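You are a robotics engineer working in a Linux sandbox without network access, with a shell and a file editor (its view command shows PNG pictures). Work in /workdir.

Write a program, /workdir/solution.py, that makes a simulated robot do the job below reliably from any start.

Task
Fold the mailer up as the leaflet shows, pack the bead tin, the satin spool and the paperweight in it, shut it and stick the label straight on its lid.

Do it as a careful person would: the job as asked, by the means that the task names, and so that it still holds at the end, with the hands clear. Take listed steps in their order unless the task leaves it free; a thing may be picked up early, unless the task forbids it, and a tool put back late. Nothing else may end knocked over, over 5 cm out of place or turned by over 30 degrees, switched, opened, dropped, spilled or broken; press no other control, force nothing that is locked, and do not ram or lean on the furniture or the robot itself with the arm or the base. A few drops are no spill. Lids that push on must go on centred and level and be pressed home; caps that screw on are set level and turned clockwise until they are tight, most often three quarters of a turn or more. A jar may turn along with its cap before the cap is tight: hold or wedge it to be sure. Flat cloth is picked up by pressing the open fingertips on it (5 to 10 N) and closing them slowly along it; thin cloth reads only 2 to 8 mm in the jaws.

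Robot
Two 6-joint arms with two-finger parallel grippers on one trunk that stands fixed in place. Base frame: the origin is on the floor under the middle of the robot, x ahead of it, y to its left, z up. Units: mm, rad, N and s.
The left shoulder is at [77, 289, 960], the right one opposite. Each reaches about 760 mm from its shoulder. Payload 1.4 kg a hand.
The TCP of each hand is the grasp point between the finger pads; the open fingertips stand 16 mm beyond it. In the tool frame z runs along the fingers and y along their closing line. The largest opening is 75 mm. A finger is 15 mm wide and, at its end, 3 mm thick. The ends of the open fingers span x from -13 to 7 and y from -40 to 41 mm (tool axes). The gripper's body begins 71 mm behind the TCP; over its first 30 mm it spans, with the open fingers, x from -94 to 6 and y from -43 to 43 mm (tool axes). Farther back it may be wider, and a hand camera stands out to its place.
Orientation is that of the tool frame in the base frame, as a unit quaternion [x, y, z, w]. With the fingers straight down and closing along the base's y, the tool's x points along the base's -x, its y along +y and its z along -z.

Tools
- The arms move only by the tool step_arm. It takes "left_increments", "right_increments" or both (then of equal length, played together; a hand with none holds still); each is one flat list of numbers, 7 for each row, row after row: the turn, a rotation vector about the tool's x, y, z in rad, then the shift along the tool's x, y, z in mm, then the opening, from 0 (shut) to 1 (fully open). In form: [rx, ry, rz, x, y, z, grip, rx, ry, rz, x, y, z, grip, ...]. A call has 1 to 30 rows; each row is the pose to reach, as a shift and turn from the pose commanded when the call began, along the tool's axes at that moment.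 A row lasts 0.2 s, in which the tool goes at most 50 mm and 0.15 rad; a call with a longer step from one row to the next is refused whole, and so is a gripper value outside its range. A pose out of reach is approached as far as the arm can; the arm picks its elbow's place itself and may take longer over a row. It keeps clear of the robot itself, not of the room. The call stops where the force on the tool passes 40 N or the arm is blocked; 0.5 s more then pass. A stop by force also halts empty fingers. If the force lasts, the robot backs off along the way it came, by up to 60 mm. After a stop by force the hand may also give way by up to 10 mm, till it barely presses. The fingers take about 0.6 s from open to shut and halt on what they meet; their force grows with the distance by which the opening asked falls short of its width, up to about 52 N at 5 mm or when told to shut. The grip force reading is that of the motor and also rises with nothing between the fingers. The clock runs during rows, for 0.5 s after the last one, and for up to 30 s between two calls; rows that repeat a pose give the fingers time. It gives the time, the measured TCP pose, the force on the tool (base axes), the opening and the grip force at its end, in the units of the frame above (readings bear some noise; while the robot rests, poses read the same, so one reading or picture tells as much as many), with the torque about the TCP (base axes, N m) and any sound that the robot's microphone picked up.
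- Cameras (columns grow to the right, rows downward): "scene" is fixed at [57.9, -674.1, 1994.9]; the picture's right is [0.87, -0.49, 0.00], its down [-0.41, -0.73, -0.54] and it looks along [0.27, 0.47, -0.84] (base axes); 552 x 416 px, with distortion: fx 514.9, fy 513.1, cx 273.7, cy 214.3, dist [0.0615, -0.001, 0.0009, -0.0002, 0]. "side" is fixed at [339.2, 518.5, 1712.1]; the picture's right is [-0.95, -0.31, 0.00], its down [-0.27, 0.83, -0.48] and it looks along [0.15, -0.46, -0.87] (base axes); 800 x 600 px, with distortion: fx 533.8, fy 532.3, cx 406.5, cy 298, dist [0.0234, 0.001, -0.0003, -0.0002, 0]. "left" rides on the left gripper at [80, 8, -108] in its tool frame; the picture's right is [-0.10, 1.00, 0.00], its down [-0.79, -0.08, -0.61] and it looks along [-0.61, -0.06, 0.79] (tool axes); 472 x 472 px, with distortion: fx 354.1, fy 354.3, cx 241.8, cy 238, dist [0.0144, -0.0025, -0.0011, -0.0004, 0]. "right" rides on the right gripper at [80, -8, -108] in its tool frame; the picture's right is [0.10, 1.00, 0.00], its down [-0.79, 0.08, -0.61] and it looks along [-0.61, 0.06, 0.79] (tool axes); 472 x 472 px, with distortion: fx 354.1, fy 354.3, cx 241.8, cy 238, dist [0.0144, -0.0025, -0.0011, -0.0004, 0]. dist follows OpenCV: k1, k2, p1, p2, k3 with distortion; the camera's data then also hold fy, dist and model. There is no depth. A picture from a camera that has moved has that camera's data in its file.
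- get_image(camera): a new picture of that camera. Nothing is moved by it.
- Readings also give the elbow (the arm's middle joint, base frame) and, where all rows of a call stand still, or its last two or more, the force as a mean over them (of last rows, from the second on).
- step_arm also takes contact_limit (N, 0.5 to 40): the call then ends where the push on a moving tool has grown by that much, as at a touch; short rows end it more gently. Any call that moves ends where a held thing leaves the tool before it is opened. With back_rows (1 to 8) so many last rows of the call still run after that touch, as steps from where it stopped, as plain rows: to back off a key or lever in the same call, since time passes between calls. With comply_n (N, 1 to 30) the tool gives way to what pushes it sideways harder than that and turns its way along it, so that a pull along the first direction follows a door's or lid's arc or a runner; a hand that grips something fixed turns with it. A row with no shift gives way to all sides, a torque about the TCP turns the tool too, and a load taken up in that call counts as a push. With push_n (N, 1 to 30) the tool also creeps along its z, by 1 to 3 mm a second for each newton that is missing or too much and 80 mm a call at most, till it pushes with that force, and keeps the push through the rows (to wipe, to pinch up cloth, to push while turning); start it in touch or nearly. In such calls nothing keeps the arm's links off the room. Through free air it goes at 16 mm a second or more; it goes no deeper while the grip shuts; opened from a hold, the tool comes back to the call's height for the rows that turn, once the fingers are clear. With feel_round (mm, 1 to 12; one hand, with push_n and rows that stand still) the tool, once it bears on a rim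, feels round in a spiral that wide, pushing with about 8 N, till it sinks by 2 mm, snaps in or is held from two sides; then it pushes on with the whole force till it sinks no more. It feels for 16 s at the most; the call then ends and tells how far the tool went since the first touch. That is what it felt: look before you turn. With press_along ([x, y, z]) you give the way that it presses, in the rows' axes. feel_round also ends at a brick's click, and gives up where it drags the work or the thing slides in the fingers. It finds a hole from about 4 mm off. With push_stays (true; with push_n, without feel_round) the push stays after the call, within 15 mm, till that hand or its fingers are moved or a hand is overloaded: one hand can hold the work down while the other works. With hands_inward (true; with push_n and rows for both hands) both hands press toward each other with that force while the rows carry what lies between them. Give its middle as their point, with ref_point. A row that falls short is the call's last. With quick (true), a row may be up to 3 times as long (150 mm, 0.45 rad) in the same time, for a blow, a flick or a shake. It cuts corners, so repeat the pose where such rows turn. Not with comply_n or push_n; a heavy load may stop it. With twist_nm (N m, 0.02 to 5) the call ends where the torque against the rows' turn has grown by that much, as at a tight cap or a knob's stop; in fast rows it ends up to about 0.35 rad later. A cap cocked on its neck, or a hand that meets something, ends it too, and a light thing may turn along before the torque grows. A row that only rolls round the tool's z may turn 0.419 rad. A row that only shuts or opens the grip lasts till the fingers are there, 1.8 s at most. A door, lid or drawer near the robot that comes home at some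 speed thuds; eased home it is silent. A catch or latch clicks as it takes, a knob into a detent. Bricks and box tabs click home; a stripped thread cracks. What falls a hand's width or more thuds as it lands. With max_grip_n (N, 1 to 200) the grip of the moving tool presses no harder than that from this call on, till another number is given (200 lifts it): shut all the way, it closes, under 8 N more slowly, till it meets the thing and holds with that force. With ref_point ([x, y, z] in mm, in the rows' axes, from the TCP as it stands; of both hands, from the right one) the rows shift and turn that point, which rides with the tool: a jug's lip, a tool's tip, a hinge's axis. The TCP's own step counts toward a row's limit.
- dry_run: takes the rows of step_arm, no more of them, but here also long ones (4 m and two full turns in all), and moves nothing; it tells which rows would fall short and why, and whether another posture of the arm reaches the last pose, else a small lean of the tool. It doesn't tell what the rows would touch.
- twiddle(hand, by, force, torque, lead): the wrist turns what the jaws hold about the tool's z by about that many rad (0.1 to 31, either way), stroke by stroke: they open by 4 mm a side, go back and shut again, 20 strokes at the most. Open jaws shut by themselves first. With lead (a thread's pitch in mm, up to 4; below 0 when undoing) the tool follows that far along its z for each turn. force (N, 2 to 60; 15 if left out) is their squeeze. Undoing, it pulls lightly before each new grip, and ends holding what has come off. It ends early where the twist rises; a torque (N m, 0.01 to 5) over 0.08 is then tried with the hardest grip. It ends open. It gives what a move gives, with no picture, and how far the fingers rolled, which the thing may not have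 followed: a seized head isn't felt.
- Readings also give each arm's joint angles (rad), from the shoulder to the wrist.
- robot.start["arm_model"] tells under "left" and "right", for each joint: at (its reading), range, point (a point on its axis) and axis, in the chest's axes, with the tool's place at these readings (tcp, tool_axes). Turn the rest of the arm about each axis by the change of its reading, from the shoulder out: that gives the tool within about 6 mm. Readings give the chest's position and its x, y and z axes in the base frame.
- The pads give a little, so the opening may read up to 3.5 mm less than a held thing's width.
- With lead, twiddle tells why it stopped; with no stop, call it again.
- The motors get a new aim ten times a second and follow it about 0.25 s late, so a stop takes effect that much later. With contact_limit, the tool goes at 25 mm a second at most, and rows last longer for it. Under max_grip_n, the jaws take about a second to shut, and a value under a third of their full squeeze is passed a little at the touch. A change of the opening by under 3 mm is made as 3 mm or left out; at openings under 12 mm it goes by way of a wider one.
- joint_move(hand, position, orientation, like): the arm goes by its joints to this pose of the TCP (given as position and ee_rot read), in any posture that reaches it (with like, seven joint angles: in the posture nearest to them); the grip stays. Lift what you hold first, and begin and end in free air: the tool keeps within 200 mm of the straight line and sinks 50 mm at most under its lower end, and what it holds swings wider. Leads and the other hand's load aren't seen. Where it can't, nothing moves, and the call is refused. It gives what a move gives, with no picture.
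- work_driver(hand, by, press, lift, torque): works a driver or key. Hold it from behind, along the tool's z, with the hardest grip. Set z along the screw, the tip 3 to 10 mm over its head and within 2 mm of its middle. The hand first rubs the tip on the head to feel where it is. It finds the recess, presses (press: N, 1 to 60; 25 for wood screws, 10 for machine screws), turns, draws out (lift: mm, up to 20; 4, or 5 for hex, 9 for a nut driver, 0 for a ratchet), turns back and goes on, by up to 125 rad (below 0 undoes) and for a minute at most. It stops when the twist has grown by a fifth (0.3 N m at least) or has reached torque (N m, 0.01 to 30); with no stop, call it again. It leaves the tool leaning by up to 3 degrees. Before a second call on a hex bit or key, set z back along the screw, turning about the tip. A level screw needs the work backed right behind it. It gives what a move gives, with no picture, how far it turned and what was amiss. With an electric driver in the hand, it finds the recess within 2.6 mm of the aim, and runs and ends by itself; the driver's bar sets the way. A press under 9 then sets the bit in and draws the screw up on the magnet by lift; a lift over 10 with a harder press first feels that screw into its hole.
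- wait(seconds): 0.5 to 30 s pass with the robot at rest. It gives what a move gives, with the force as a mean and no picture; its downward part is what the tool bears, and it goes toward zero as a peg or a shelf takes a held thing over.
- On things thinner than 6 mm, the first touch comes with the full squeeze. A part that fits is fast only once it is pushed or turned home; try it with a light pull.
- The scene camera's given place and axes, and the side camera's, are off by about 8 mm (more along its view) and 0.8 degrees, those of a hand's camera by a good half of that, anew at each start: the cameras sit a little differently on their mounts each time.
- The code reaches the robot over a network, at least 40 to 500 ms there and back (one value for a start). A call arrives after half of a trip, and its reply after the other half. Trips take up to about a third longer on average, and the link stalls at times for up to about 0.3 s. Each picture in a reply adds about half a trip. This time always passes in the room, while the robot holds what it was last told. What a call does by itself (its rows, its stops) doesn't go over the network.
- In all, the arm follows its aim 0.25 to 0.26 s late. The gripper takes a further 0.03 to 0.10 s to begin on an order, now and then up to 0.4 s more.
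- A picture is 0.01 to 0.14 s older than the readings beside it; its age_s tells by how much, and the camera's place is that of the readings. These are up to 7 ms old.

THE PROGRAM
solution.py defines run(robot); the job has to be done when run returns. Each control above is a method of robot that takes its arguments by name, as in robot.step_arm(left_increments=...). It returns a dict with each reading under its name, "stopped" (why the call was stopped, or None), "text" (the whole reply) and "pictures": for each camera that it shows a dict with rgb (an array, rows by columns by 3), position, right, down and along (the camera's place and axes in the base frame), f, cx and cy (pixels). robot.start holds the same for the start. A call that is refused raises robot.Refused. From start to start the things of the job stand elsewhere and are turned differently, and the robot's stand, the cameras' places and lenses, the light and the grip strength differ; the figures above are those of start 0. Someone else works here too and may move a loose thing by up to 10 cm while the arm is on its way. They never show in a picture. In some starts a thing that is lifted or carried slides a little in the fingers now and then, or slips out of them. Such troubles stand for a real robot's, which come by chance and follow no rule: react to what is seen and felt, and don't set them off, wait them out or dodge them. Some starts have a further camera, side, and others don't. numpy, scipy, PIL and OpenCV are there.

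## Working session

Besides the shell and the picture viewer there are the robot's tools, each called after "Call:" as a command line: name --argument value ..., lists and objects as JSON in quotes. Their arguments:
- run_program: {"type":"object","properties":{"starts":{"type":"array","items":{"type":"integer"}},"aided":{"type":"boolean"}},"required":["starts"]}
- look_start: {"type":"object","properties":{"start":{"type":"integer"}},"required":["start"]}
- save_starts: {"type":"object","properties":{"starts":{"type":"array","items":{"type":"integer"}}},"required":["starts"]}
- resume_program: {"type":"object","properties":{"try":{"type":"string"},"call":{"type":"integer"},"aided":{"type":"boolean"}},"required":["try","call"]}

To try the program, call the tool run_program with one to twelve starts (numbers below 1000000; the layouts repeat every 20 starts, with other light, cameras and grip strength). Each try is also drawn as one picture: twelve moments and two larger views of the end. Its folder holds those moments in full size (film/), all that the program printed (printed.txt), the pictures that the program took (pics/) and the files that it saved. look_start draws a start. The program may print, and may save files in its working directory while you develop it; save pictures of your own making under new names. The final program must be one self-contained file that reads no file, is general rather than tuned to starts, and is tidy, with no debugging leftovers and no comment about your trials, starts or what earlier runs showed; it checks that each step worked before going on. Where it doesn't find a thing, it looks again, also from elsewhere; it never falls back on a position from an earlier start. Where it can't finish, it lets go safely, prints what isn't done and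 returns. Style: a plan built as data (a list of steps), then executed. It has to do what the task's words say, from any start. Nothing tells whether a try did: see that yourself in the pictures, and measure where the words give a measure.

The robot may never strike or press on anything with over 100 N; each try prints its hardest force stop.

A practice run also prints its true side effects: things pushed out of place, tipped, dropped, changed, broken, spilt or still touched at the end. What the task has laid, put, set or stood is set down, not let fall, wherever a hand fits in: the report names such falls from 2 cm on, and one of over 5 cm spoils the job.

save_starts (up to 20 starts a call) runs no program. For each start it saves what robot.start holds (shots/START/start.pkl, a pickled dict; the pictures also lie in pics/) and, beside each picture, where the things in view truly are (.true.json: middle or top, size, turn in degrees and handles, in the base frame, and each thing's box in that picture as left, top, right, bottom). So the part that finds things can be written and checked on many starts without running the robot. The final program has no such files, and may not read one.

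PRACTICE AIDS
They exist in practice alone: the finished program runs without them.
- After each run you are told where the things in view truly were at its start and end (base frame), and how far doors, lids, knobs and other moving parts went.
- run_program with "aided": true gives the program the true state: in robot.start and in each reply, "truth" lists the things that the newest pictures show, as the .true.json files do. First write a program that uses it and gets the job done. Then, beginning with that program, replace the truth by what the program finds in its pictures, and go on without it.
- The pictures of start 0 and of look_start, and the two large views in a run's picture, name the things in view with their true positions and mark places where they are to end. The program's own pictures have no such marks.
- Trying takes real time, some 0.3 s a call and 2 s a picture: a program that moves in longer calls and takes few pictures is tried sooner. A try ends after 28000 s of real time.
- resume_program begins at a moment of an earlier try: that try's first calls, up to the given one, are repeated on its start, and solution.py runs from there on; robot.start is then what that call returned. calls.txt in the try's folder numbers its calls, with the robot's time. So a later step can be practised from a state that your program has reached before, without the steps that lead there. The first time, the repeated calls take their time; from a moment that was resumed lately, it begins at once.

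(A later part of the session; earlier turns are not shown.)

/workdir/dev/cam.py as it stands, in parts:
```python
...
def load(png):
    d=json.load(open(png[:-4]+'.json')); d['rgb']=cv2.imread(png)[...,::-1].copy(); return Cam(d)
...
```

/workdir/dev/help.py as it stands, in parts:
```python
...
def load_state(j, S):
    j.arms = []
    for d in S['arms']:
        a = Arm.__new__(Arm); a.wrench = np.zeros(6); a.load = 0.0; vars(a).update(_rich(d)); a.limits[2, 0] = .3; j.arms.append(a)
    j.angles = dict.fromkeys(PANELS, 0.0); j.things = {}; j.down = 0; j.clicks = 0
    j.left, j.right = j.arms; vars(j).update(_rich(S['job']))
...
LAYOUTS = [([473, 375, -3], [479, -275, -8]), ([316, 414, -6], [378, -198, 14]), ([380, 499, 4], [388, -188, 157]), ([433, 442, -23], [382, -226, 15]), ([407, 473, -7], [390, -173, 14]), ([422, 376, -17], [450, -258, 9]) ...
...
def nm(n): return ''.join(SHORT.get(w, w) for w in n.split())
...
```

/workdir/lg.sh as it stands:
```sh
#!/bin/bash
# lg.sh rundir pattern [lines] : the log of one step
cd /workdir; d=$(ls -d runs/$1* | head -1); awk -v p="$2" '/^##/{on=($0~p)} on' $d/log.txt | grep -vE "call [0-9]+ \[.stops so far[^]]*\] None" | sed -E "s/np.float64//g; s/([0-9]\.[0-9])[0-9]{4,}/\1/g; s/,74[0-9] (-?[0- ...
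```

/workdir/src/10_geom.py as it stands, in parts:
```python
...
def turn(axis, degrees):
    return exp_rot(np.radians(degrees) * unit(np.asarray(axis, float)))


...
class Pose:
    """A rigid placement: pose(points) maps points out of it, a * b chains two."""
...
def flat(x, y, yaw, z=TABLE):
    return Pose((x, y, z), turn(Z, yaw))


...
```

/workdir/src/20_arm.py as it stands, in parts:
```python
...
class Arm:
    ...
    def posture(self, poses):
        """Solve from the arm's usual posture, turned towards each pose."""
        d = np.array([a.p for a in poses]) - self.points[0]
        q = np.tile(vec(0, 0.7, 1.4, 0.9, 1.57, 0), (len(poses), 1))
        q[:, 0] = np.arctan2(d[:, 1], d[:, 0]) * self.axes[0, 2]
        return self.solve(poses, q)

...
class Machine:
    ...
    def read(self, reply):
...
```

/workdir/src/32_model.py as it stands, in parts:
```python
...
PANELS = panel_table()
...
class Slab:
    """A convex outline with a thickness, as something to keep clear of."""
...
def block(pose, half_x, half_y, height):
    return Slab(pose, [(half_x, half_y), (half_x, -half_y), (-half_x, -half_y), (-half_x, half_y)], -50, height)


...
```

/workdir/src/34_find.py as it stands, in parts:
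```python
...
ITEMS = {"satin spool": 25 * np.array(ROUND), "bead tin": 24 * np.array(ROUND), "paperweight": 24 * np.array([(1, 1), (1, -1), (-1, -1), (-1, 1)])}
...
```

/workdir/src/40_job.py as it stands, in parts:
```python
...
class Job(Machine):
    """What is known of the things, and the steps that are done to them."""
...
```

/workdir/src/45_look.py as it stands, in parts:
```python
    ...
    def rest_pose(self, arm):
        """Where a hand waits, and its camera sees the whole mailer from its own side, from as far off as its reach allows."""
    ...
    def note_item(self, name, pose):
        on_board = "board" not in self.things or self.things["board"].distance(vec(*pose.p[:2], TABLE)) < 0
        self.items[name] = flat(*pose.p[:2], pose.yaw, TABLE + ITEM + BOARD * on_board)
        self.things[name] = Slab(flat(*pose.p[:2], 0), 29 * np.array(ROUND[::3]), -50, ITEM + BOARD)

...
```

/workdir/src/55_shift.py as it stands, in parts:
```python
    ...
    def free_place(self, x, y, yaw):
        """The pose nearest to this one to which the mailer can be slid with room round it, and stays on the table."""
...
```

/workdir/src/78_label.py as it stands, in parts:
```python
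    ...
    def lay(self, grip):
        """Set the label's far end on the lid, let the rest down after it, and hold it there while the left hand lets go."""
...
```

```bash
cd /workdir; for s in 41 43 55 50 46 49; do echo == $s; W=170 ./lg.sh 093_start$s 'swing the lid down 0' 50 | grep -E '^[0-9]+ (\[|pressed|off)|state' | sed -E 's/Lfe.*Liw=90//; s/Rfe.*Riw=90//' | tail -n 13; done; cat /tmp/g1 /tmp/g2
```

```text
== 41
 state fw=90 bw=88 tuck=70  Llidwg=95  Rlidwg=97
1101 [1, 72] l at[38.4 11.5 193.1] err[-1.9 -3.5 5. ] felt[1.4 0.8 -3.3] op48.1 | M386,98 -25 lid=-0.4
1105 [22, 118] l at[7.2 15. 137. ] err[-9.6 -6.3 4.8] felt[3.3 1.9 -8.2] op39.4 | M387,98 -25 bw=91.2 lid=19.8 tuckflap=115.6
1109 [65, 118] l at[-4.8 15.5 79.6] err[5.7 -3.3 8.8] felt[3.7 1.1 -8.7] op53.1 | M400,94 -25 lid=62.8
1113 [78, 100] l at[-24.4 14.2 72.6] err[1.7 -5.6 2.2] felt[-1.2 0.8 -5. ] op72.5 | M389,99 -25 lid=79.8 tuckflap=98.3
1114 [84, 95] l at[-25. 14.7 68.4] err[-0.4 -5.7 0.6] felt[-0.8 0.8 -4.6] op72.2 | M389,99 -25 lid=86.0 tuckflap=93.4
1115 pressed l at[-23.8 13.9 64.4] err[1.3 -6.5 2.4] felt[-0.1 1.2 -11.1] op72.2 | M389,99 -25 lid=91.4 tuckflap=88.2
1116 off | M389,99 -25 
 state fw=88 bw=90 lid=89 tuck=84  Llidwg=105  Rlidwg=39
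== 43
 state fw=89 bw=88 tuck=70  Llidwg=96  Rlidwg=97
858 [1, 72] l at[42.8 15.8 189.1] err[-0. 0.8 0.6] felt[0.7 0.1 -1.3] op47.9 | M372,118 -24 tuckflap=73.3
862 [22, 118] l at[7. 15.1 136.9] err[-12.2 2.6 -0.9] felt[2.8 0.3 -6.5] op39.1 | M372,118 -24 bw=90.8 lid=21.1 tuckflap=115.6
866 [65, 118] l at[-4.5 14.5 82.3] err[6.2 2.6 5.2] felt[1.4 -0.5 -4.5] op50.5 | M385,111 -23 lid=62.0 tuckflap=114.2
870 [78, 100] l at[-25.3 13.2 73.1] err[-0.7 -3.1 -3.5] felt[-1.1 0.4 -3.4] op71.5 | M373,116 -24 lid=81.6 tuckflap=97.0
871 [84, 95] l at[-25.4 13.1 69.5] err[-2.7 -4.4 -4.6] felt[-0.7 0.6 -3.5] op71.5 | M373,116 -24 lid=86.4 tuckflap=93.1
872 pressed l at[-25. 12.9 66.3] err[-1.7 -4.6 -1.8] felt[0. 0.8 -9.7] op71.5 | M373,116 -24 lid=91.4 tuckflap=88.2
873 off | M373,116 -24 
 state fw=89 bw=90 lid=91 tuck=83  Llidwg=100  Rlidwg=41
== 55
 state fw=89 bw=88 tuck=70  Llidwg=94  Rlidwg=97
806 [0, 72] l at[43. 15.7 188.7] err[0.3 0.7 -0. ] felt[0.3 -0. -0.9] op47.9 | M403,70 -25 lid=-0.1 tuckflap=73.6
810 [22, 118] l at[7.4 16.3 137.4] err[-11. 3.1 0.6] felt[2.6 -0.1 -5.7] op39.6 | M403,70 -25 bw=90.9 lid=20.0 tuckflap=115.7
814 [65, 118] l at[-3.3 14. 83. ] err[7.2 2.1 6.1] felt[1.3 -0.3 -4.8] op51.5 | M414,64 -24 Rlidwg=93.5 Llidwg=93.5 lid=59.2 tuckflap=118.9
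818 [78, 100] l at[-25.6 13.5 70.7] err[3.7 -4.1 -2.5] felt[-2. 0.5 -2.5] op71.9 | M401,70 -25 fw=89.1 lid=83.1 tuckflap=95.9
819 [84, 95] l at[-25.5 13.4 67.3] err[1.5 -5.3 -4.8] felt[-1.6 0.6 -2.6] op71.9 | M401,70 -25 lid=89.0 tuckflap=90.6
820 pressed l at[-24.4 12.9 65.3] err[3.1 -5.8 -0.9] felt[-0.4 0.8 -9.3] op71.6 | M401,70 -25 lid=91.4 tuckflap=88.2
821 off | M401,70 -25 
 state fw=89 bw=90 lid=88 tuck=83  Llidwg=74  Rlidwg=44
== 50
846 [71, 104] l at[0.6 0.3 81. ] err[47.4 0.5 32.9] felt[-3.3 -0.3 -8.7] op72.1 | M388,109,742 -26 t1 bw=90.3
847 [71, 104] l at[0.6 0.4 81. ] err[47.4 0.6 32.9] felt[-3.3 -0.3 -8.7] op72.1 | M388,109,742 -26 t1 
848 [78, 100] l at[7.8 0.6 78.8] err[56.3 0.9 35.7] felt[-3.2 -0.3 -10.3] op72.4 | M389,109,749 -26 t8 lid=30.3
849 [78, 100] l at[18. 1. 75.7] err[62.3 1.2 35.6] felt[-3.2 -0.3 -10. ] op72.4 | M391,108,757 -26 t17 lid=40.8
850 [78, 100] l at[18. 1. 75.7] err[62.3 1.4 35.6] felt[-3.4 -0.3 -10. ] op72.4 | M391,108,757 -26 t17 
851 [78, 100] l at[18. 1. 75.7] err[62.3 1.4 35.6] felt[-3.4 -0.3 -10. ] op72.4 | M391,108,757 -26 t17 
852 [84, 95] l at[23.4 1.2 72.2] err[68.7 1.6 36.5] felt[-2.9 -0.2 -10.5] op72.1 | M392,108,760 -26 t20 bw=87.5 lid=48.2
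853 [84, 95] l at[25. 1.1 72.3] err[66.5 1.4 38.8] felt[-3. -0.2 -10.7] op72.1 | M392,108,761 -26 t21 
854 [84, 95] l at[25. 1.1 72.3] err[66.5 1.4 38.8] felt[-3. -0.2 -10.6] op72.1 | M392,108,761 -26 t21 
855 [84, 95] l at[25. 1.1 72.3] err[66.5 1.4 38.8] felt[-3. -0.2 -10.6] op72.1 | M392,108,761 -26 t21 
856 pressed l at[26.8 1.9 68.7] err[68.9 2.2 41.2] felt[-1.3 -0.2 -15.3] op71.7 | M392,108,761 -26 t21 bw=83.8 lid=53.1
857 off | M364,121 -27 bw=89.4 lid=15.3 tuckflap=59.2
 state fw=89 bw=88 lid=27 tuck=59  Llidwg=93  Rlidwg=95
== 46
 state fw=90 bw=89 lid=11 tuck=51  Llidwg=85  Rlidwg=89
1045 [11, 56] l at[17.4 15.9 188.6] err[-1.8 0.9 -0.5] felt[-0.2 -0. -0.2] op41.8 | M385,99 -26 lid=11.5 tuckflap=58.1
1049 [33, 118] l at[3.5 13.1 127. ] err[10.9 -3.9 -2.3] felt[-1. 0.2 -1.5] op39.4 | M410,83 -27 lid=41.2 tuckflap=90.2
1053 [70, 118] l at[-6.4 13.9 73.6] err[19.1 -4.5 9.2] felt[1.5 0.3 -2.2] op59.3 | M420,78 -27 lid=73.7 tuckflap=68.3
1057 [84, 95] l at[-31.7 15.8 73.7] err[-22.2 0.6 -1.5] felt[2.6 0.2 -6.4] op71.3 | M404,89 -27 lid=86.1 tuckflap=42.8
1058 pressed l at[-31. 16.2 73.2] err[-20.9 0.9 3.8] felt[3. 0.3 -13.6] op71.0 | M404,89 -27 lid=87.3 tuckflap=29.1
1059 off | M404,89 -27 lid=56.8 tuckflap=42.9
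 state fw=94 bw=65 lid=82 tuck=30  Llidwg=73  Rlidwg=71
== 49
933 [65, 118] l at[-3.4 13. 85.3] err[21.5 -0.1 13. ] felt[-0.5 -0.2 -4.9] op51.6 | M386,106 -24 lid=44.3 tuckflap=129.6
936 [70, 105] l at[-6. 12.2 77. ] err[29.7 -5.7 13.3] felt[-3.8 0.3 -4.8] op66.0 | M373,113 -25 lid=25.8 tuckflap=105.8
938 [78, 100] l at[-1.8 12.9 79.9] err[41.4 -5. 23.6] felt[-3.2 0.8 -11.2] op72.0 | M373,113,746 -25 t4 bw=90.2 tuckflap=80.2
939 [78, 100] l at[5.7 11.7 77.1] err[47.6 -5.4 27.5] felt[-3.2 0.8 -12.2] op72.4 | M374,112,752 -25 t12 lid=35.2
940 [78, 100] l at[13.1 11.6 73.4] err[56.4 -5.4 29.2] felt[-4. 0.4 -11.4] op72.4 | M376,111,759 -25 t19 lid=44.6
941 [78, 100] l at[17.3 10.9 71.3] err[61.6 -5.8 31.1] felt[-4.3 0.3 -11.8] op70.4 | M377,111,761 -25 t22 bw=88.9 lid=49.3
942 [84, 95] l at[18.5 10.6 70.5] err[63.8 -5.9 34.6] felt[-3.5 0.2 -13.4] op70.4 | M377,111,762 -25 t22 bw=87.9 lid=50.7
943 [84, 95] l at[21.3 10.7 69.3] err[62.8 -5.7 35.6] felt[-3.5 -0. -13.1] op70.4 | M377,111,762 -25 t23 bw=86.0 lid=53.3
944 [84, 95] l at[21.3 10.7 69.3] err[62.8 -5.7 35.7] felt[-3.5 -0. -13.1] op70.4 | M377,111,762 -25 t23 
945 [84, 95] l at[21.3 10.7 69.3] err[62.8 -5.7 35.7] felt[-3.5 -0. -13.1] op70.4 | M377,111,762 -25 t23 
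946 pressed l at[21.6 11. 65.3] err[63.7 -5.4 37.7] felt[-1.7 -0.2 -18.1] op70.4 | M377,111,762 -25 t23 bw=83.8 lid=56.1
947 off | M356,122 -25 bw=89.0 lid=15.8 tuckflap=59.4
 state fw=89 bw=89 lid=24 tuck=58  Llidwg=84  Rlidwg=97
```

```bash
cd /workdir; cat /tmp/g1 /tmp/g2; W=200 ./lg.sh 093_start48 'crease the left side' 45
```

```text
j.fold_ear("left back ear",88) | columns: x (360, 380, 400) by yaw (-10, 0, 10, 20, 30, 40, 50)
  60  99  99  11  11  12  15  88 |  99  63  11  11  12  14  32 |  99  63  12  11  11  13  16
 130  99  99  11  11  12  14  57 |  99  99  11  11  12  13  15 |  99  99  99  11  11  12  15
j.fold_ear("left back ear",88) | columns: x (360, 380, 400) by yaw (-10, 0, 10, 20, 30, 40, 50)
 170  99  99  99  11  12  13  55 |  99  99  55  11  12  13  15 |  99  99  99  11  11  13  14
 210  99  99  55  11  12  13  53 |  99  99  99  11  12  12  15 |  99  99  99  99  11  12  14
## crease the left side 0 call 623
 pin right [15. -40. 5.7] 0 [-0.8 0. -0.6] [0.6 -0. -0.8] twist 0.35 (3, 'right inner wall')
 pin right [-15. -40. 4.1] 0 [0. -1. -0.2] [0.2 0.2 -1. ] twist 0.52 (3, 'front wall')
 stroke ['left inner wall'] ((-0.4), 0) ((1.4), 'left lid wing') [(4, 'left lid wing', 1), (1, 'left lid wing', 0), (-3, 'stand', 2)]
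 option [401.6 123. ] 20 16.5
 pin right [15. -40. 4.1] 0 [0. -1. -0.2] [0.2 0.2 -1. ] twist 0.93 (14, 'front wall')
 stroke ['left inner wall'] ((6.1), 2) ((6.1), 'left lid wing') [(6, 'left lid wing', 2), (4, 'left lid wing', 1), (1, 'left lid wing', 0)]
 option [380. 60.] -20 9.8
 best_key 0.0 left [-55.9 -0. 42.1] [0. 1. 0. 1. -0. 0. 0. 0. -1.]
 shift [380. 60.] -20 drag 0
628 pinched l at[-54.6 0.4 42.1] err[0.2 1.3 0.9] felt[-0.3 -0.2 0.6] op2.7 | M392,97 21 
629 dragged l at[-83.5 -14.3 42.1] err[0.9 2.8 0.9] felt[-0.1 -0.4 0. ] op2.7 | M370,36 -18 
 state fw=87 bw=88 Lfe=88 Lbe=85 Rfe=90 Rbe=90 Row=90 Rwt=90 Riw=90
 pin right [15. -40. 4.1] 0 [0. -1. -0.2] [0.2 0.2 -1. ] twist 0.93 (14, 'front wall')
 stroke ['left inner wall'] ((6.2), 2) ((6.2), 'left lid wing') [(6, 'left lid wing', 2), (4, 'left lid wing', 1), (2, 'left lid wing', 0)]
640 pin r at[12.6 -36.7 6.6] err[-2.4 3.3 2.5] felt[0.6 -0.1 -17.5] | M370,36 -18 
642 caught l at[-12.6 206.6 22.5] err[-0.6 2.8 -1.2] felt[0.1 -7.4 0. ] op24.6 | M370,36 -18 Low=2.8 Lwt=6.2 Liw=5.9
643 [35] l at[-12.5 201.9 35.9] err[-0.5 4.8 -1.1] felt[0.3 -6.3 -1.2] op24.6 | M370,36 -18 Lwt=11.8 Liw=11.6
646 [77] l at[-14. 160.6 60. ] err[-5.3 -13.3 -2.9] felt[0.2 0.3 0.3] op24.2 | M370,36 -18 Low=0.8 Lwt=-0.8 Liw=-0.8
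647 off | M370,36 -18 
 state fw=87 bw=88 Lfe=88 Lbe=85 Rfe=90 Rbe=90 Row=90 Rwt=90 Riw=90
## crease the left side 1 call 656
 pin right [15. -40. 4.1] 0 [0. -1. -0.2] [0.2 0.2 -1. ] twist 0.93 (14, 'front wall')
 stroke ['left inner wall'] ((6.0), 2) ((6.0), 'left lid wing') [(6, 'left lid wing', 2), (3, 'left lid wing', 1), (1, 'left lid wing', 0)]
 option [378.2 62.7] -20 10.0
659 pin r at[12.5 -36.6 6.7] err[-2.5 3.4 2.6] felt[0.6 -0.3 -17.6] | M370,36 -18 
661 caught l at[-13.4 205.3 25.6] err[-1.4 1.9 0.3] felt[0.3 -7.1 -1.2] op24.6 | M370,36 -18 Low=1.8 Lwt=8.6 Liw=8.6
662 [35] l at[-13.3 200.2 37.6] err[-1.3 3.8 -0.9] felt[0.2 -6. -1.1] op24.5 | M370,35 -18 Lwt=13.7 Liw=13.6
665 [77] l at[-15.1 159.6 59.7] err[-5.3 -12.3 -4.2] felt[0.2 0.2 0.5] op23.9 | M371,36 -18 Low=0.8 Lwt=-0.8 Liw=-0.8
666 off | M371,36 -18 
 state fw=87 bw=88 Lfe=88 Lbe=85 Rfe=90 Rbe=90 Row=90 Rwt=90 Riw=90
## crease the left side 2 call 674
 pin right [15. -40. 4.1] 0 [0. -1. -0.2] [0.2 0.2 -1. ] twist 0.93 (14, 'front wall')
 stroke ['left inner wall'] ((6.2), 2) ((6.2), 'left lid wing') [(6, 'left lid wing', 2), (4, 'left lid wing', 1), (1, 'left lid wing', 0)]
 option [380. 60.] -20 9.8
677 pin r at[14.5 -37.4 7. ] err[-0.5 2.6 2.9] felt[0.1 -0.1 -17. ] | M371,36 -18 
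679 caught l at[-14.2 205.7 25.6] err[-2.2 2.3 0.1] felt[0.4 -7.4 -0.6] op24.6 | M371,35 -18 Low=1.9 Lwt=8.3 Liw=8.2
680 [35] l at[-13.7 200.8 37.6] err[-1.7 4.5 -1.1] felt[0.4 -6.2 -1.3] op24.5 | M371,35 -18 Lwt=13.2 Liw=13.0
683 [77] l at[-12.5 159.9 61.1] err[-3.9 -12.1 -3.8] felt[0. 0.2 -0.1] op23.9 | M371,35 -18 Low=0.8 Lwt=-0.7 Liw=-0.6
684 off | M371,35 -18 
 state fw=87 bw=88 Lfe=88 Lbe=85 Rfe=90 Rbe=90 Row=90 Rwt=90 Riw=90
## crease the left side 3 call 693
 pin right [15. -40. 4.1] 0 [0. -1. -0.2] [0.2 0.2 -1. ] twist 0.93 (14, 'front wall')
 stroke ['left inner wall'] ((6.1), 2) ((6.1), 'left lid wing') [(6, 'left lid wing', 2), (3, 'left lid wing', 1), (1, 'left lid wing', 0)]
 option [380. 60.] -20 9.9
```

```bash
cd /workdir; export OMP_NUM_THREADS=1 OPENBLAS_NUM_THREADS=1; cat > dev/lay.py <<'E'
# lay.py 'expr' 'angles' places layouts : cost of a way at the free places of each layout
import sys,pickle,os,glob,json
os.makedirs('/tmp/grid',exist_ok=True); src=''.join(open(f).read() for f in sorted(glob.glob('/workdir/src/[0-8]*.py')))+open('/workdir/dev/help.py').read()
os.chdir('/tmp/grid'); exec(compile(src,'lib.py','exec'))
LOGS=[]
def LOG(*a): LOGS.append(a)
j=Job.__new__(Job); load_state(j,pickle.load(open(glob.glob('/workdir/runs/087_start26/ck_5.pkl')[0],'rb'))); j.tries=Counter()
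j.angles=dict.fromkeys(PANELS,0.0); names={nm(n):n for n in PANELS}
for w in sys.argv[2].split(): k,v=w.split('='); j.angles[names[k]]=float(v)
places=eval(sys.argv[3])
for N in eval(sys.argv[4]):
    T={}
    for f in glob.glob(f'/workdir/shots/{N%20}/pics/*.true.json'):
        for t in json.load(open(f))['things']: T[t['name']]=t
    m=T['mailer']; j.box=flat(*m['centre'][:2],m['yaw']+90); fe,b=LAYOUTS[N%20]
    j.edge=flat(j.box.p[0]-175,0,0); foot=flat(j.box.p[0]+300,j.box.p[1],0); j.items={}
    j.things={'leaflet':Slab(foot * Pose(R=turn(Y, -66)), [(-20, 260), (340, 260), (340, -260), (-20, -260)], -100, 4),'board':block(flat(*b),133,63,10),'feeder':block(flat(*fe),62,62,76)}
    if not os.environ.get('PACKED'):
        for n in ITEMS: j.note_item(n,flat(*T[n]['centre'][:2],T[n]['yaw']))
    j.items['label']=flat(*fe,815)*Pose((-39,0,0))
    home=flat(370,j.box.p[1]*.5+50,-25); row=[]
    for p in places:
        j.box=home; j.box=j.free_place(*p); LOGS.clear()
        for a in j.arms: a.aim=a.posture([j.rest_pose(a)])[0][0]
        c=eval(sys.argv[1]); c=c[0] if isinstance(c,tuple) else c
        row.append('%3.0f,%3.0f:%3.0f'%(*j.box.p[:2],min(c,99)))
        if os.environ.get('V'): print(*LOGS[-int(os.environ['V']):],sep='\n')
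    print('%2d'%N,' | '.join(row),flush=True)
E
A='fw=88 bw=80 Lfe=-7 Lbe=-24 Rfe=-19 Rbe=87'; P='[(385,20,12),(365,20,14),(400,40,22),(395,40,32),(400,40,42),(400,40,50)]'
(python3 dev/lay.py 'j.fold_ear("left back ear",88)' "$A" "$P" '[1,4,14,19,9,6,10,8,3,2]' > /tmp/g1 2>&1 &) ; (python3 dev/lay.py 'j.fold_ear("left back ear",88)' "$A" "$P" '[0,5,7,11,12,13,15,16,17,18]' > /tmp/g2 2>&1 &) ;  for s in 41 43 55 38 50 49; do W=150 ./lg.sh 093_start$s 'crease the (left|right) side' 100 | grep -E '^##|caught|^[0-9]+ \[' ; done
```

```text
## crease the right side 0 call 660
665 caught r at[11. -203.1 27.6] err[-1. 0.6 2.6] felt[0.4 7. -1.9] op24.4 | M364,111 0 Row=3.7 Riw=7.6 Rwt=7.9
666 [35] r at[12.3 -190. 40.7] err[0.3 6.7 2.5] felt[0.2 4. -2. ] op24.1 | M364,111 0 Row=0.7 Riw=-0.5 Rwt=-0.6
669 [77] r at[11.1 -162.8 60.7] err[0.3 10.3 -0.5] felt[-0.2 -0.2 0.5] op24.1 | M364,111 0 
## crease the right side 1 call 679
684 caught r at[11. -202.4 27.9] err[-1. 0.9 1.9] felt[0.2 6.9 -2.3] op24.9 | M364,111 0 Row=3.3 Riw=8.1 Rwt=8.3
685 [35] r at[10.6 -197.7 39.3] err[-1.4 -1.5 0.2] felt[0.3 5.8 -1.9] op24.9 | M364,111 0 Row=4.9 Riw=12.0 Rwt=12.3
688 [77] r at[10.5 -160.7 65.5] err[-4.2 -6.6 1.9] felt[0.8 4.2 -3.5] op24.6 | M364,111 0 Row=-0.0 Riw=15.4 Rwt=55.9
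## crease the left side 0 call 796
801 caught l at[-12.3 205.7 22.1] err[-0.3 1.8 -1.9] felt[0.1 -7. 0.1] op24.6 | M401,112 -9 Low=3.5 Lwt=5.3 Liw=5.1
802 [35] l at[-12. 200.5 35.4] err[-0. 3.5 -1.9] felt[-0.1 -6. -0.3] op24.4 | M401,112 -9 Lwt=11.9 Liw=11.6
805 [77] l at[-11. 161.1 66.2] err[0.7 5.3 3.4] felt[0.1 -3.7 -3.4] op24.4 | M401,112 -9 Low=-0.0 Lwt=55.4 Liw=17.5
## crease the right side 0 call 417
422 caught r at[10.6 -203.9 27.1] err[-1.4 -0.6 1.9] felt[0.3 6.8 -0.9] op24.6 | M375,99 11 Row=3.3 Rwt=8.5 Riw=8.3
423 [35] r at[10.7 -199. 38. ] err[-1.3 -2.8 -0.4] felt[0.1 5.6 -0.9] op24.4 | M375,99 11 Rwt=13.3 Riw=12.9
426 [77] r at[10.5 -158.4 64.9] err[-4.2 -2.5 2.9] felt[1. 3.2 -2.6] op24.3 | M375,99 11 Row=-0.0 Rwt=60.4 Riw=15.3
## crease the left side 0 call 552
571 caught l at[-12.3 205.5 22.1] err[-0.3 1.7 -2.1] felt[-0. -6.9 0.3] op24.9 | M369,80 -19 Low=3.2 Lwt=5.7 Liw=5.4
572 [35] l at[-12.4 200.6 34.8] err[-0.4 3.6 -2.7] felt[-0.1 -5.8 -0.2] op24.9 | M369,80 -19 Lwt=11.6 Liw=11.4
575 [77] l at[-11.3 159.9 67.1] err[-0.1 4. 3.6] felt[0.2 -3.3 -3.5] op24.6 | M369,80 -19 Low=-0.1 Lwt=56.0 Liw=18.1
## crease the right side 0 call 411
416 caught r at[-0.9 -203.7 24.3] err[-0.9 -0.2 -0.7] felt[0.3 6.7 -1.1] op24.8 | M401,-11 10 Riw=6.6 Rwt=7.0 Row=4.0
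417 [35] r at[-0.9 -198.8 36.7] err[-0.9 -2.4 -1.5] felt[0.2 5.8 -1.1] op24.4 | M401,-11 10 Riw=11.7 Rwt=12.1
420 [77] r at[-0.9 -157. 61. ] err[-2. 0.8 -3. ] felt[0.1 2. -0.1] op24.1 | M401,-11 10 Rwt=54.0 Row=7.9
## crease the left side 0 call 525
543 caught l at[10.6 204.4 21.9] err[-1.4 0.6 -2.8] felt[-0.1 -6.6 0.8] op24.8 | M397,10 -20 Low=3.5 Lwt=5.6 Liw=5.4
544 [35] l at[10.3 200.8 33.8] err[-1.7 3.8 -4.3] felt[-0. -5.9 0.6] op24.4 | M397,10 -20 Low=4.8 Lwt=10.1 Liw=9.7
547 [77] l at[10.4 159. 64.9] err[-4. 1.8 -0.8] felt[0.5 -2.7 -0.7] op24.1 | M397,10 -20 Low=0.1 Lwt=59.4 Liw=15.7
## crease the right side 0 call 400
405 caught r at[12. -205.7 24.8] err[-0. -2.3 -0.2] felt[0.1 7.2 -0.9] op24.1 | M388,35 9 Riw=5.7 Rwt=6.2 Row=4.4
406 [35] r at[12.1 -200.7 37. ] err[0.1 -4.3 -1.2] felt[0. 6.2 -1.4] op24.1 | M388,35 9 Riw=11.3 Rwt=11.7
409 [77] r at[11.1 -161.1 64.7] err[-1.6 -6.1 1.6] felt[0.5 3.9 -2.6] op23.8 | M388,35 9 Riw=20.7 Rwt=53.3 Row=-0.0
## crease the left side 0 call 532
551 caught l at[9.8 205.2 22. ] err[-2.2 1.5 -2.5] felt[0.4 -6.9 0. ] op24.5 | M381,57 -19 Liw=5.4 Lwt=5.7 Low=3.3
552 [35] l at[9.9 200.4 35.6] err[-2.1 3.7 -2.2] felt[0.3 -5.9 -0.7] op24.4 | M381,57 -19 Liw=10.6 Lwt=11.0 Low=4.4
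555 [77] l at[11.1 158.2 66.8] err[-5. 3.8 3.7] felt[1. -3.3 -3.3] op24.2 | M381,57 -19 Liw=14.9 Lwt=60.5 Low=-0.0
## crease the right side 0 call 428
433 caught r at[-12.5 -204.5 23. ] err[-0.5 -0.9 -1.8] felt[-0.2 6.8 0.5] op24.8 | M415,47 17 Row=3.0 Rwt=6.9 Riw=6.5
434 [35] r at[-11.9 -198.7 37.3] err[0.1 -2.1 -0.7] felt[-0.3 5.5 0. ] op24.8 | M415,47 17 Row=4.3 Rwt=12.5 Riw=12.0
437 [77] r at[-12.2 -156.7 62.8] err[-0.4 0.6 -0.9] felt[-0.2 2.2 -0.1] op24.5 | M415,47 17 Rwt=58.4 Riw=13.3
## crease the left side 0 call 529
549 caught l at[9.9 206.6 20.5] err[-2.1 2.9 -3.6] felt[0. -7.1 0.9] op24.5 | M393,55 -21 Low=3.5 Lwt=4.9 Liw=4.6
550 [35] l at[9.8 201.2 35.1] err[-2.2 4.4 -2.3] felt[0.1 -5.9 0.5] op24.5 | M393,55 -21 Lwt=11.5 Liw=11.3
553 [77] l at[13.5 160. 59.7] err[-3.6 -13.2 -7.3] felt[0. -0.1 0. ] op23.8 | M394,55 -21 Low=0.0 Lwt=5.5 Liw=0.8
## crease the left side 1 call 562
567 caught l at[8.3 203.9 24.6] err[-3.7 1.8 -2.7] felt[0.3 -7. 0.8] op24.5 | M394,55 -21 Lwt=13.8 Liw=7.5
568 [35] l at[8.6 198. 36. ] err[-3.4 3.8 -4.1] felt[0.2 -5.8 0.4] op24.1 | M394,55 -21 Lwt=20.2 Liw=12.2
571 [77] l at[9.9 159.6 64. ] err[-8.1 6.9 0. ] felt[1.4 -3.6 -2.1] op23.8 | M394,55 -21 Lwt=57.2 Liw=17.8
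572 [77] l at[10.7 159.4 64.9] err[-8.8 8.9 2. ] felt[1.5 -3.8 -1.7] op23.8 | M394,54 -21 
573 [77] l at[11. 158.9 64.9] err[-9.4 10.6 3.7] felt[1.8 -4. -4.1] op23.8 | M394,54 -21 Llidwg=-0.9
574 [77] l at[11.2 158.6 64.8] err[-9.8 12.1 5.2] felt[2. -4.1 -5. ] op23.8 | M394,54 -21 
## crease the right side 0 call 514
519 caught r at[-12.8 -201.9 30.9] err[-0.8 1.5 5.2] felt[0.5 6.8 -1.9] op24.8 | M393,206 15 Row=2.5 Rwt=11.3 Riw=11.2
520 [35] r at[-12.7 -195.6 45.9] err[-0.7 0.8 7. ] felt[0.7 5.6 -3.7] op24.4 | M393,206 15 Row=6.7 Rwt=14.8 Riw=14.2
522 [49] r at[-12.2 -184.6 50. ] err[-1.4 -3.5 1.1] felt[0.6 4.7 -2.2] op24.4 | M393,206 15 Row=1.4 Rwt=32.3 Riw=15.4
524 [77] r at[-11.2 -157.1 58.8] err[-0.6 1. -3.1] felt[0.2 2.3 -1. ] op24.0 | M393,206 15 Row=5.4 Rwt=54.3 Riw=14.5
## crease the left side 0 call 648
668 caught l at[-11. 205. 21.7] err[1. 1.3 -2.8] felt[-0.4 -6.9 1. ] op24.0 | M383,95 -19 Low=3.6 Lwt=5.5 Liw=5.1
669 [35] l at[-11.2 200.6 33.4] err[0.8 3.8 -4.4] felt[-0.4 -5.8 0.8] op24.0 | M383,95 -19 Lwt=10.5 Liw=10.1
672 [77] l at[-11.7 155.7 61.2] err[1.6 -2. -4.2] felt[-0.5 -2.1 -0. ] op23.6 | M383,94 -19 Low=6.8 Lwt=56.6 Liw=11.6
```

```bash
cd /workdir; W=210 ./lg.sh 093_start31 'roll the left side' 70 | sed -E 's/Rfe=90 Rbe=90 Row=90 Rwt=90 Riw=90//'; cat /tmp/g1 /tmp/g2
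```

```text
## roll the left side 0 call 594
 pin right [-56.3 -29.5 43.5] 22 [0. -0.9 -0.5] [0. 0.5 -0.9] twist 0.0 (26, 'other arm')
 stroke ['left inner wall', 'left wall top', 'left outer wall', 'left front ear', 'left back ear'] ((7.6), 4) ((7.6), 'joints') [(8, 'joints', 4), (7, 'front wall', 5), (0, 'tuck', 3), (-100, 'reach', 0), (-100
 option [380. 60.] -20 8.4
 best_key 0.0 left [-56.2 -0. 42. ] [0. 1. 0. 1. -0. 0.1 0.1 0. -1. ]
 shift [380. 60.] -20 drag 0
599 pinched l at[-55.9 0.6 41.4] err[0. 1.3 0.5] felt[-0.2 -0.1 0.2] op2.6 | M396,77,742 -10 t1 
600 dragged l at[-69.4 -1.8 40.7] err[-0.7 2.4 -0.1] felt[0.4 -0.3 -0.3] op2.6 | M379,67 -20 
 state fw=88 bw=88 Lfe=87 Lbe=85 Lwt=-3 Liw=35 
 pin right [-55.7 -29.5 43.5] 22 [0. -0.9 -0.5] [0. 0.5 -0.9] twist 0.0 (24, 'other arm')
 stroke ['left inner wall', 'left wall top', 'left outer wall', 'left front ear', 'left back ear'] ((7.6), 4) ((7.6), 'feeder') [(8, 'feeder', 4), (7, 'joints', 1), (7, 'joints', 2), (6, 'front wall', 5), (1, '
612 pin r at[-53.8 -25.3 46.1] err[2. 4.2 2.5] felt[-0.2 -0.7 -7.4] op2.6 | M381,67,742 -20 t1 
614 [2, 11] l at[-11.7 219.3 8.2] err[1.3 3.5 4.3] felt[-0.1 -0.6 -0.8] op13.5 | M381,67,742 -20 t1 
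618 [44, 27] l at[-18.1 150.7 85.3] err[4.4 1.2 0.3] felt[-0.9 -1.5 -0.5] op32.3 | M381,67,743 -21 t1 Low=38.0 Lwt=51.8 Liw=10.2
622 [91, 34] l at[-30.4 70.9 77.4] err[-3.6 -6. -2.1] felt[-0.4 -0.2 -2. ] op62.7 | M381,68,743 -20 t2 Low=90.3 fw=88.9 Lbe=89.9 Lwt=59.0 Liw=12.2
626 [91, 66] l at[-25.2 68.8 35.5] err[-6.7 0.8 -1.4] felt[1.7 -2.4 -3.6] op44.6 | M381,68,742 -21 t1 Lwt=99.5 Liw=31.1
629 [91, 86] l at[-24.2 80.2 31.2] err[-3.1 -0.9 3.3] felt[3. -1.4 -5.6] op16.5 | M381,67,742 -21 t1 Lwt=78.1 Liw=89.5
 call 630 ['stopped in row 6 (right hand): the force on the tool passed its limit at 40 N (the readings are from after the stop); the commanded pose is now the measured one'] stopped in row 6 (right hand): the 
!! roll the left side the arm stopped short: stopped in row 6 (right hand): the force on the tool passed its limit at 40 N (the readings are from after the stop); the commanded pose is now the measured one
 resync [0.8 1.5 -0.1]
 state fw=89 bw=87 Lfe=87 Lbe=85 Low=50 Lwt=56 Liw=57 
## roll the left side 1 call 642
 pin right [-55. -29.5 43.6] 22 [0. -0.9 -0.5] [0. 0.5 -0.9] twist 0.0 (16, 'other arm')
 stroke ['left inner wall', 'left wall top', 'left outer wall', 'left front ear', 'left back ear'] ((15.4), 8) ((17.6), 'front wall') [(18, 'front wall', 8), (15, 'tuck', 1), (11, 'front wall', 2), (9, 'front w
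 option [380. 60.] -20 0.5
646 pin r at[-50.6 -25.3 49.4] err[4.5 4.2 5.8] felt[-0.3 0.4 -9.3] | M389,89 -18 Liw=57.0
648 [43, 57] l at[-10.6 98.9 54.9] err[-0.6 1.4 0.1] felt[0.7 -0.5 -0.4] op71.6 | M388,89 -19 Low=50.4 Lbe=85.6 Lwt=55.8
652 [91, 54] l at[-10.3 50.2 60.1] err[-5. -27.2 9.9] felt[3.9 1. -7. ] op57.4 | M374,50,745 -19 t2 Low=56.4 Lbe=115.6 Lfe=115.8 Lwt=-1.9 Liw=120.1
656 [91, 86] l at[4. 37.8 51.6] err[9.1 -58.9 30.1] felt[10.4 -1.6 -21.7] op57.8 | M381,40 -23 Low=63.7 bw=91.2 fw=90.8 Lbe=161.3 Lfe=159.2 Lwt=-0.6 Liw=117.9
657 pinch l at[4.4 38.7 51.5] err[9.5 -58. 30. ] felt[9.7 -0.1 -19.9] op57.8 | M381,40 -23 Lbe=159.3 Lfe=157.1
 eased 6.2
660 pinch l at[11.9 50.6 50. ] err[17. -46.1 28.5] felt[6.7 4.6 -15.1] op60.1 | M387,49 -24 Low=61.5 fw=89.0 Lbe=135.7 Lfe=133.3 Lwt=9.9 Liw=108.3
 eased 7.0
663 pinch l at[11.8 50.9 50.3] err[16.9 -45.9 28.8] felt[6.9 4.5 -15.2] op60.1 | M387,49 -24 Lbe=128.4 Lfe=128.6
 eased 6.9
 call 666 ['left hand out of reach, approached as far as the arm can: row 2 (row 2: the arm would meet the other arm; short by 7.0 mm and 0.0 rad)'] None
!! roll the left side the arm stopped short: out of reach
 call 667 ['left hand out of reach, approached as far as the arm can: row 2 (row 2: the arm would meet the other arm; short by 16.0 mm and 0.052 rad)'] None
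!! back the arm stopped short: out of reach
 call 668 ['right hand out of reach, approached as far as the arm can: row 1 (row 1: the arm would meet the other arm; short by 33.0 mm and 0.087 rad)'] None
!! back the arm stopped short: out of reach
 call 669 ['left hand out of reach, approached as far as the arm can: row 1 (row 1: the arm would meet the other arm; short by 19.0 mm and 0.052 rad)'] None
!! back the arm stopped short: out of reach
 call 670 ['right hand out of reach, approached as far as the arm can: row 1 (row 1: the arm would meet the other arm; short by 26.0 mm and 0.07 rad)'] None
!! back the arm stopped short: out of reach
 resync [-0.4 -0.3 -0.4]
 resync [-0.9 0.4 -0.5]
 state fw=89 bw=90 Lfe=87 Lbe=86 Low=48 Lwt=40 Liw=43 
## roll the left side 2 call 683
 pin right [-55.1 -29.5 43.6] 22 [0. -0.9 -0.5] [0. 0.5 -0.9] twist 0.0 (17, 'other arm')
 stroke ['left inner wall', 'left wall top', 'left outer wall', 'left front ear', 'left back ear'] ((-15.8), 8) ((-15.8), 'feeder') [(-16, 'feeder', 8), (-16, 'feeder', 2), (-17, 'feeder', 5), (-17, 'feeder', 7
 option [385. 150.] -10 31.9
 pin right [-55.1 -44.5 43.6] 22 [0. -0.9 -0.5] [0. 0.5 -0.9] twist 0.0 (15, 'right inner wall')
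 stroke ['left inner wall', 'left wall top', 'left outer wall', 'left front ear', 'left back ear'] ((14.5), 8) ((17.7), 'front wall') [(18, 'front wall', 8), (11, 'front wall', 2), (9, 'front wall', 4), (7, 'tu
 option [395. 0.] -20 1.5
 best_key 0.0 right [-55. -18. 42.1] [-0. -1. -0. -1. 0. -0. 0. 0. -1.]
 shift [395. 0.] -20 drag 0
687 pinched r at[-54.7 -17.4 40.9] err[0.2 0.3 -0.1] felt[0. -0.3 0.7] op2.6 | M352,66 -20 Low=49.2 Lbe=94.0 Lfe=93.7 Liw=67.0
688 dragged r at[4.6 -57.7 41. ] err[-1.6 0.8 0. ] felt[0. -0.3 0.5] op2.6 | M394,8 -20 
 state fw=87 bw=90 Lfe=89 Lbe=87 Low=48 Lwt=39 Liw=44 
 pin right [-55.9 -44.5 43.5] 22 [0. -0.9 -0.5] [0. 0.5 -0.9] twist 0.0 (15, 'right inner wall')
 stroke ['left inner wall', 'left wall top', 'left outer wall', 'left front ear', 'left back ear'] ((14.6), 8) ((18.7), 'front wall') [(19, 'front wall', 8), (12, 'front wall', 2), (10, 'front wall', 4), (6, 't
700 pin r at[-53.9 -42.7 45. ] err[1.9 1.8 1.5] felt[-0.1 -0.1 -8.1] op2.6 | M395,8,742 -21 t1 
702 [41, 42] l at[-10.3 99.6 52.6] err[-0.3 0.3 0.1] felt[0.4 -0.2 -0.5] op74.2 | M395,8,743 -21 t1 Low=44.0 Lwt=23.0 Liw=68.5
706 [91, 42] l at[-17.3 73.6 58.1] err[-9.3 -2.7 -9.9] felt[-0.8 -0.4 -0.5] op59.7 | M395,8,743 -21 t2 Low=75.0 Lwt=34.6 Liw=78.4
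710 [91, 74] l at[-5.4 71.9 28.7] err[-7.2 0.7 -4.3] felt[1.4 -2.2 -1.8] op35.3 | M395,7 -21 Low=88.5 fw=87.7 Lbe=91.7 Lfe=90.4 Lwt=50.0 Liw=98.8
712 [91, 86] l at[-7.4 81.1 28.2] err[-3.1 -1.2 -5.9] felt[-1.3 -2. 2.3] op12.2 | M395,7,743 -21 t2 Low=90.4 fw=89.4 Lbe=90.0 Lwt=58.3 Liw=116.9
713 pinch l at[-7.7 83.5 28.2] err[-3.4 1.2 -5.9] felt[-1.7 -0. 3.4] op8.2 | M395,8,743 -21 t2 Lwt=60.9 Liw=118.7
 eased 5.7
715 rock l at[-8.4 83.8 28.6] err[-0.5 0.2 0.5] felt[-0.7 -0.1 0.6] op8.9 | M395,8,743 -20 t2 
 1 415,120: 99 | 325,100: 42 | 360,110: 41 | 385,120: 61 | 400,130: 99 | 390,130: 99
 4 385,160: 99 | 355,150: 48 | 400,170: 88 | 395,180: 73 | 390,180: 99 | 400,190: 99
14 375,110: 64 | 365,110: 83 | 390,110: 99 | 395,120: 85 | 390,110: 99 | 400, 90: 31
19 385,200: 57 | 365,200: 99 | 400,200: 15 | 395,200: 99 | 390,180: 37 | 370,170: 32
 9 355,250: 99 | 355,250: 99 | 390,250: 99 | 395,250: 99 | 400,240: 77 | 400,240: 26
 0 385, 60: 99 | 365, 60: 99 | 400, 50: 99 | 395, 40: 39 | 400, 40: 41 | 400, 40: 16
 5 385, 50: 26 | 365, 50: 99 | 400, 60: 99 | 395, 50: 60 | 400, 40: 67 | 400, 40: 42
 7 385,110: 12 | 365,110: 11 | 400,100: 11 | 395, 80: 11 | 400, 60: 14 | 390, 50: 17
```

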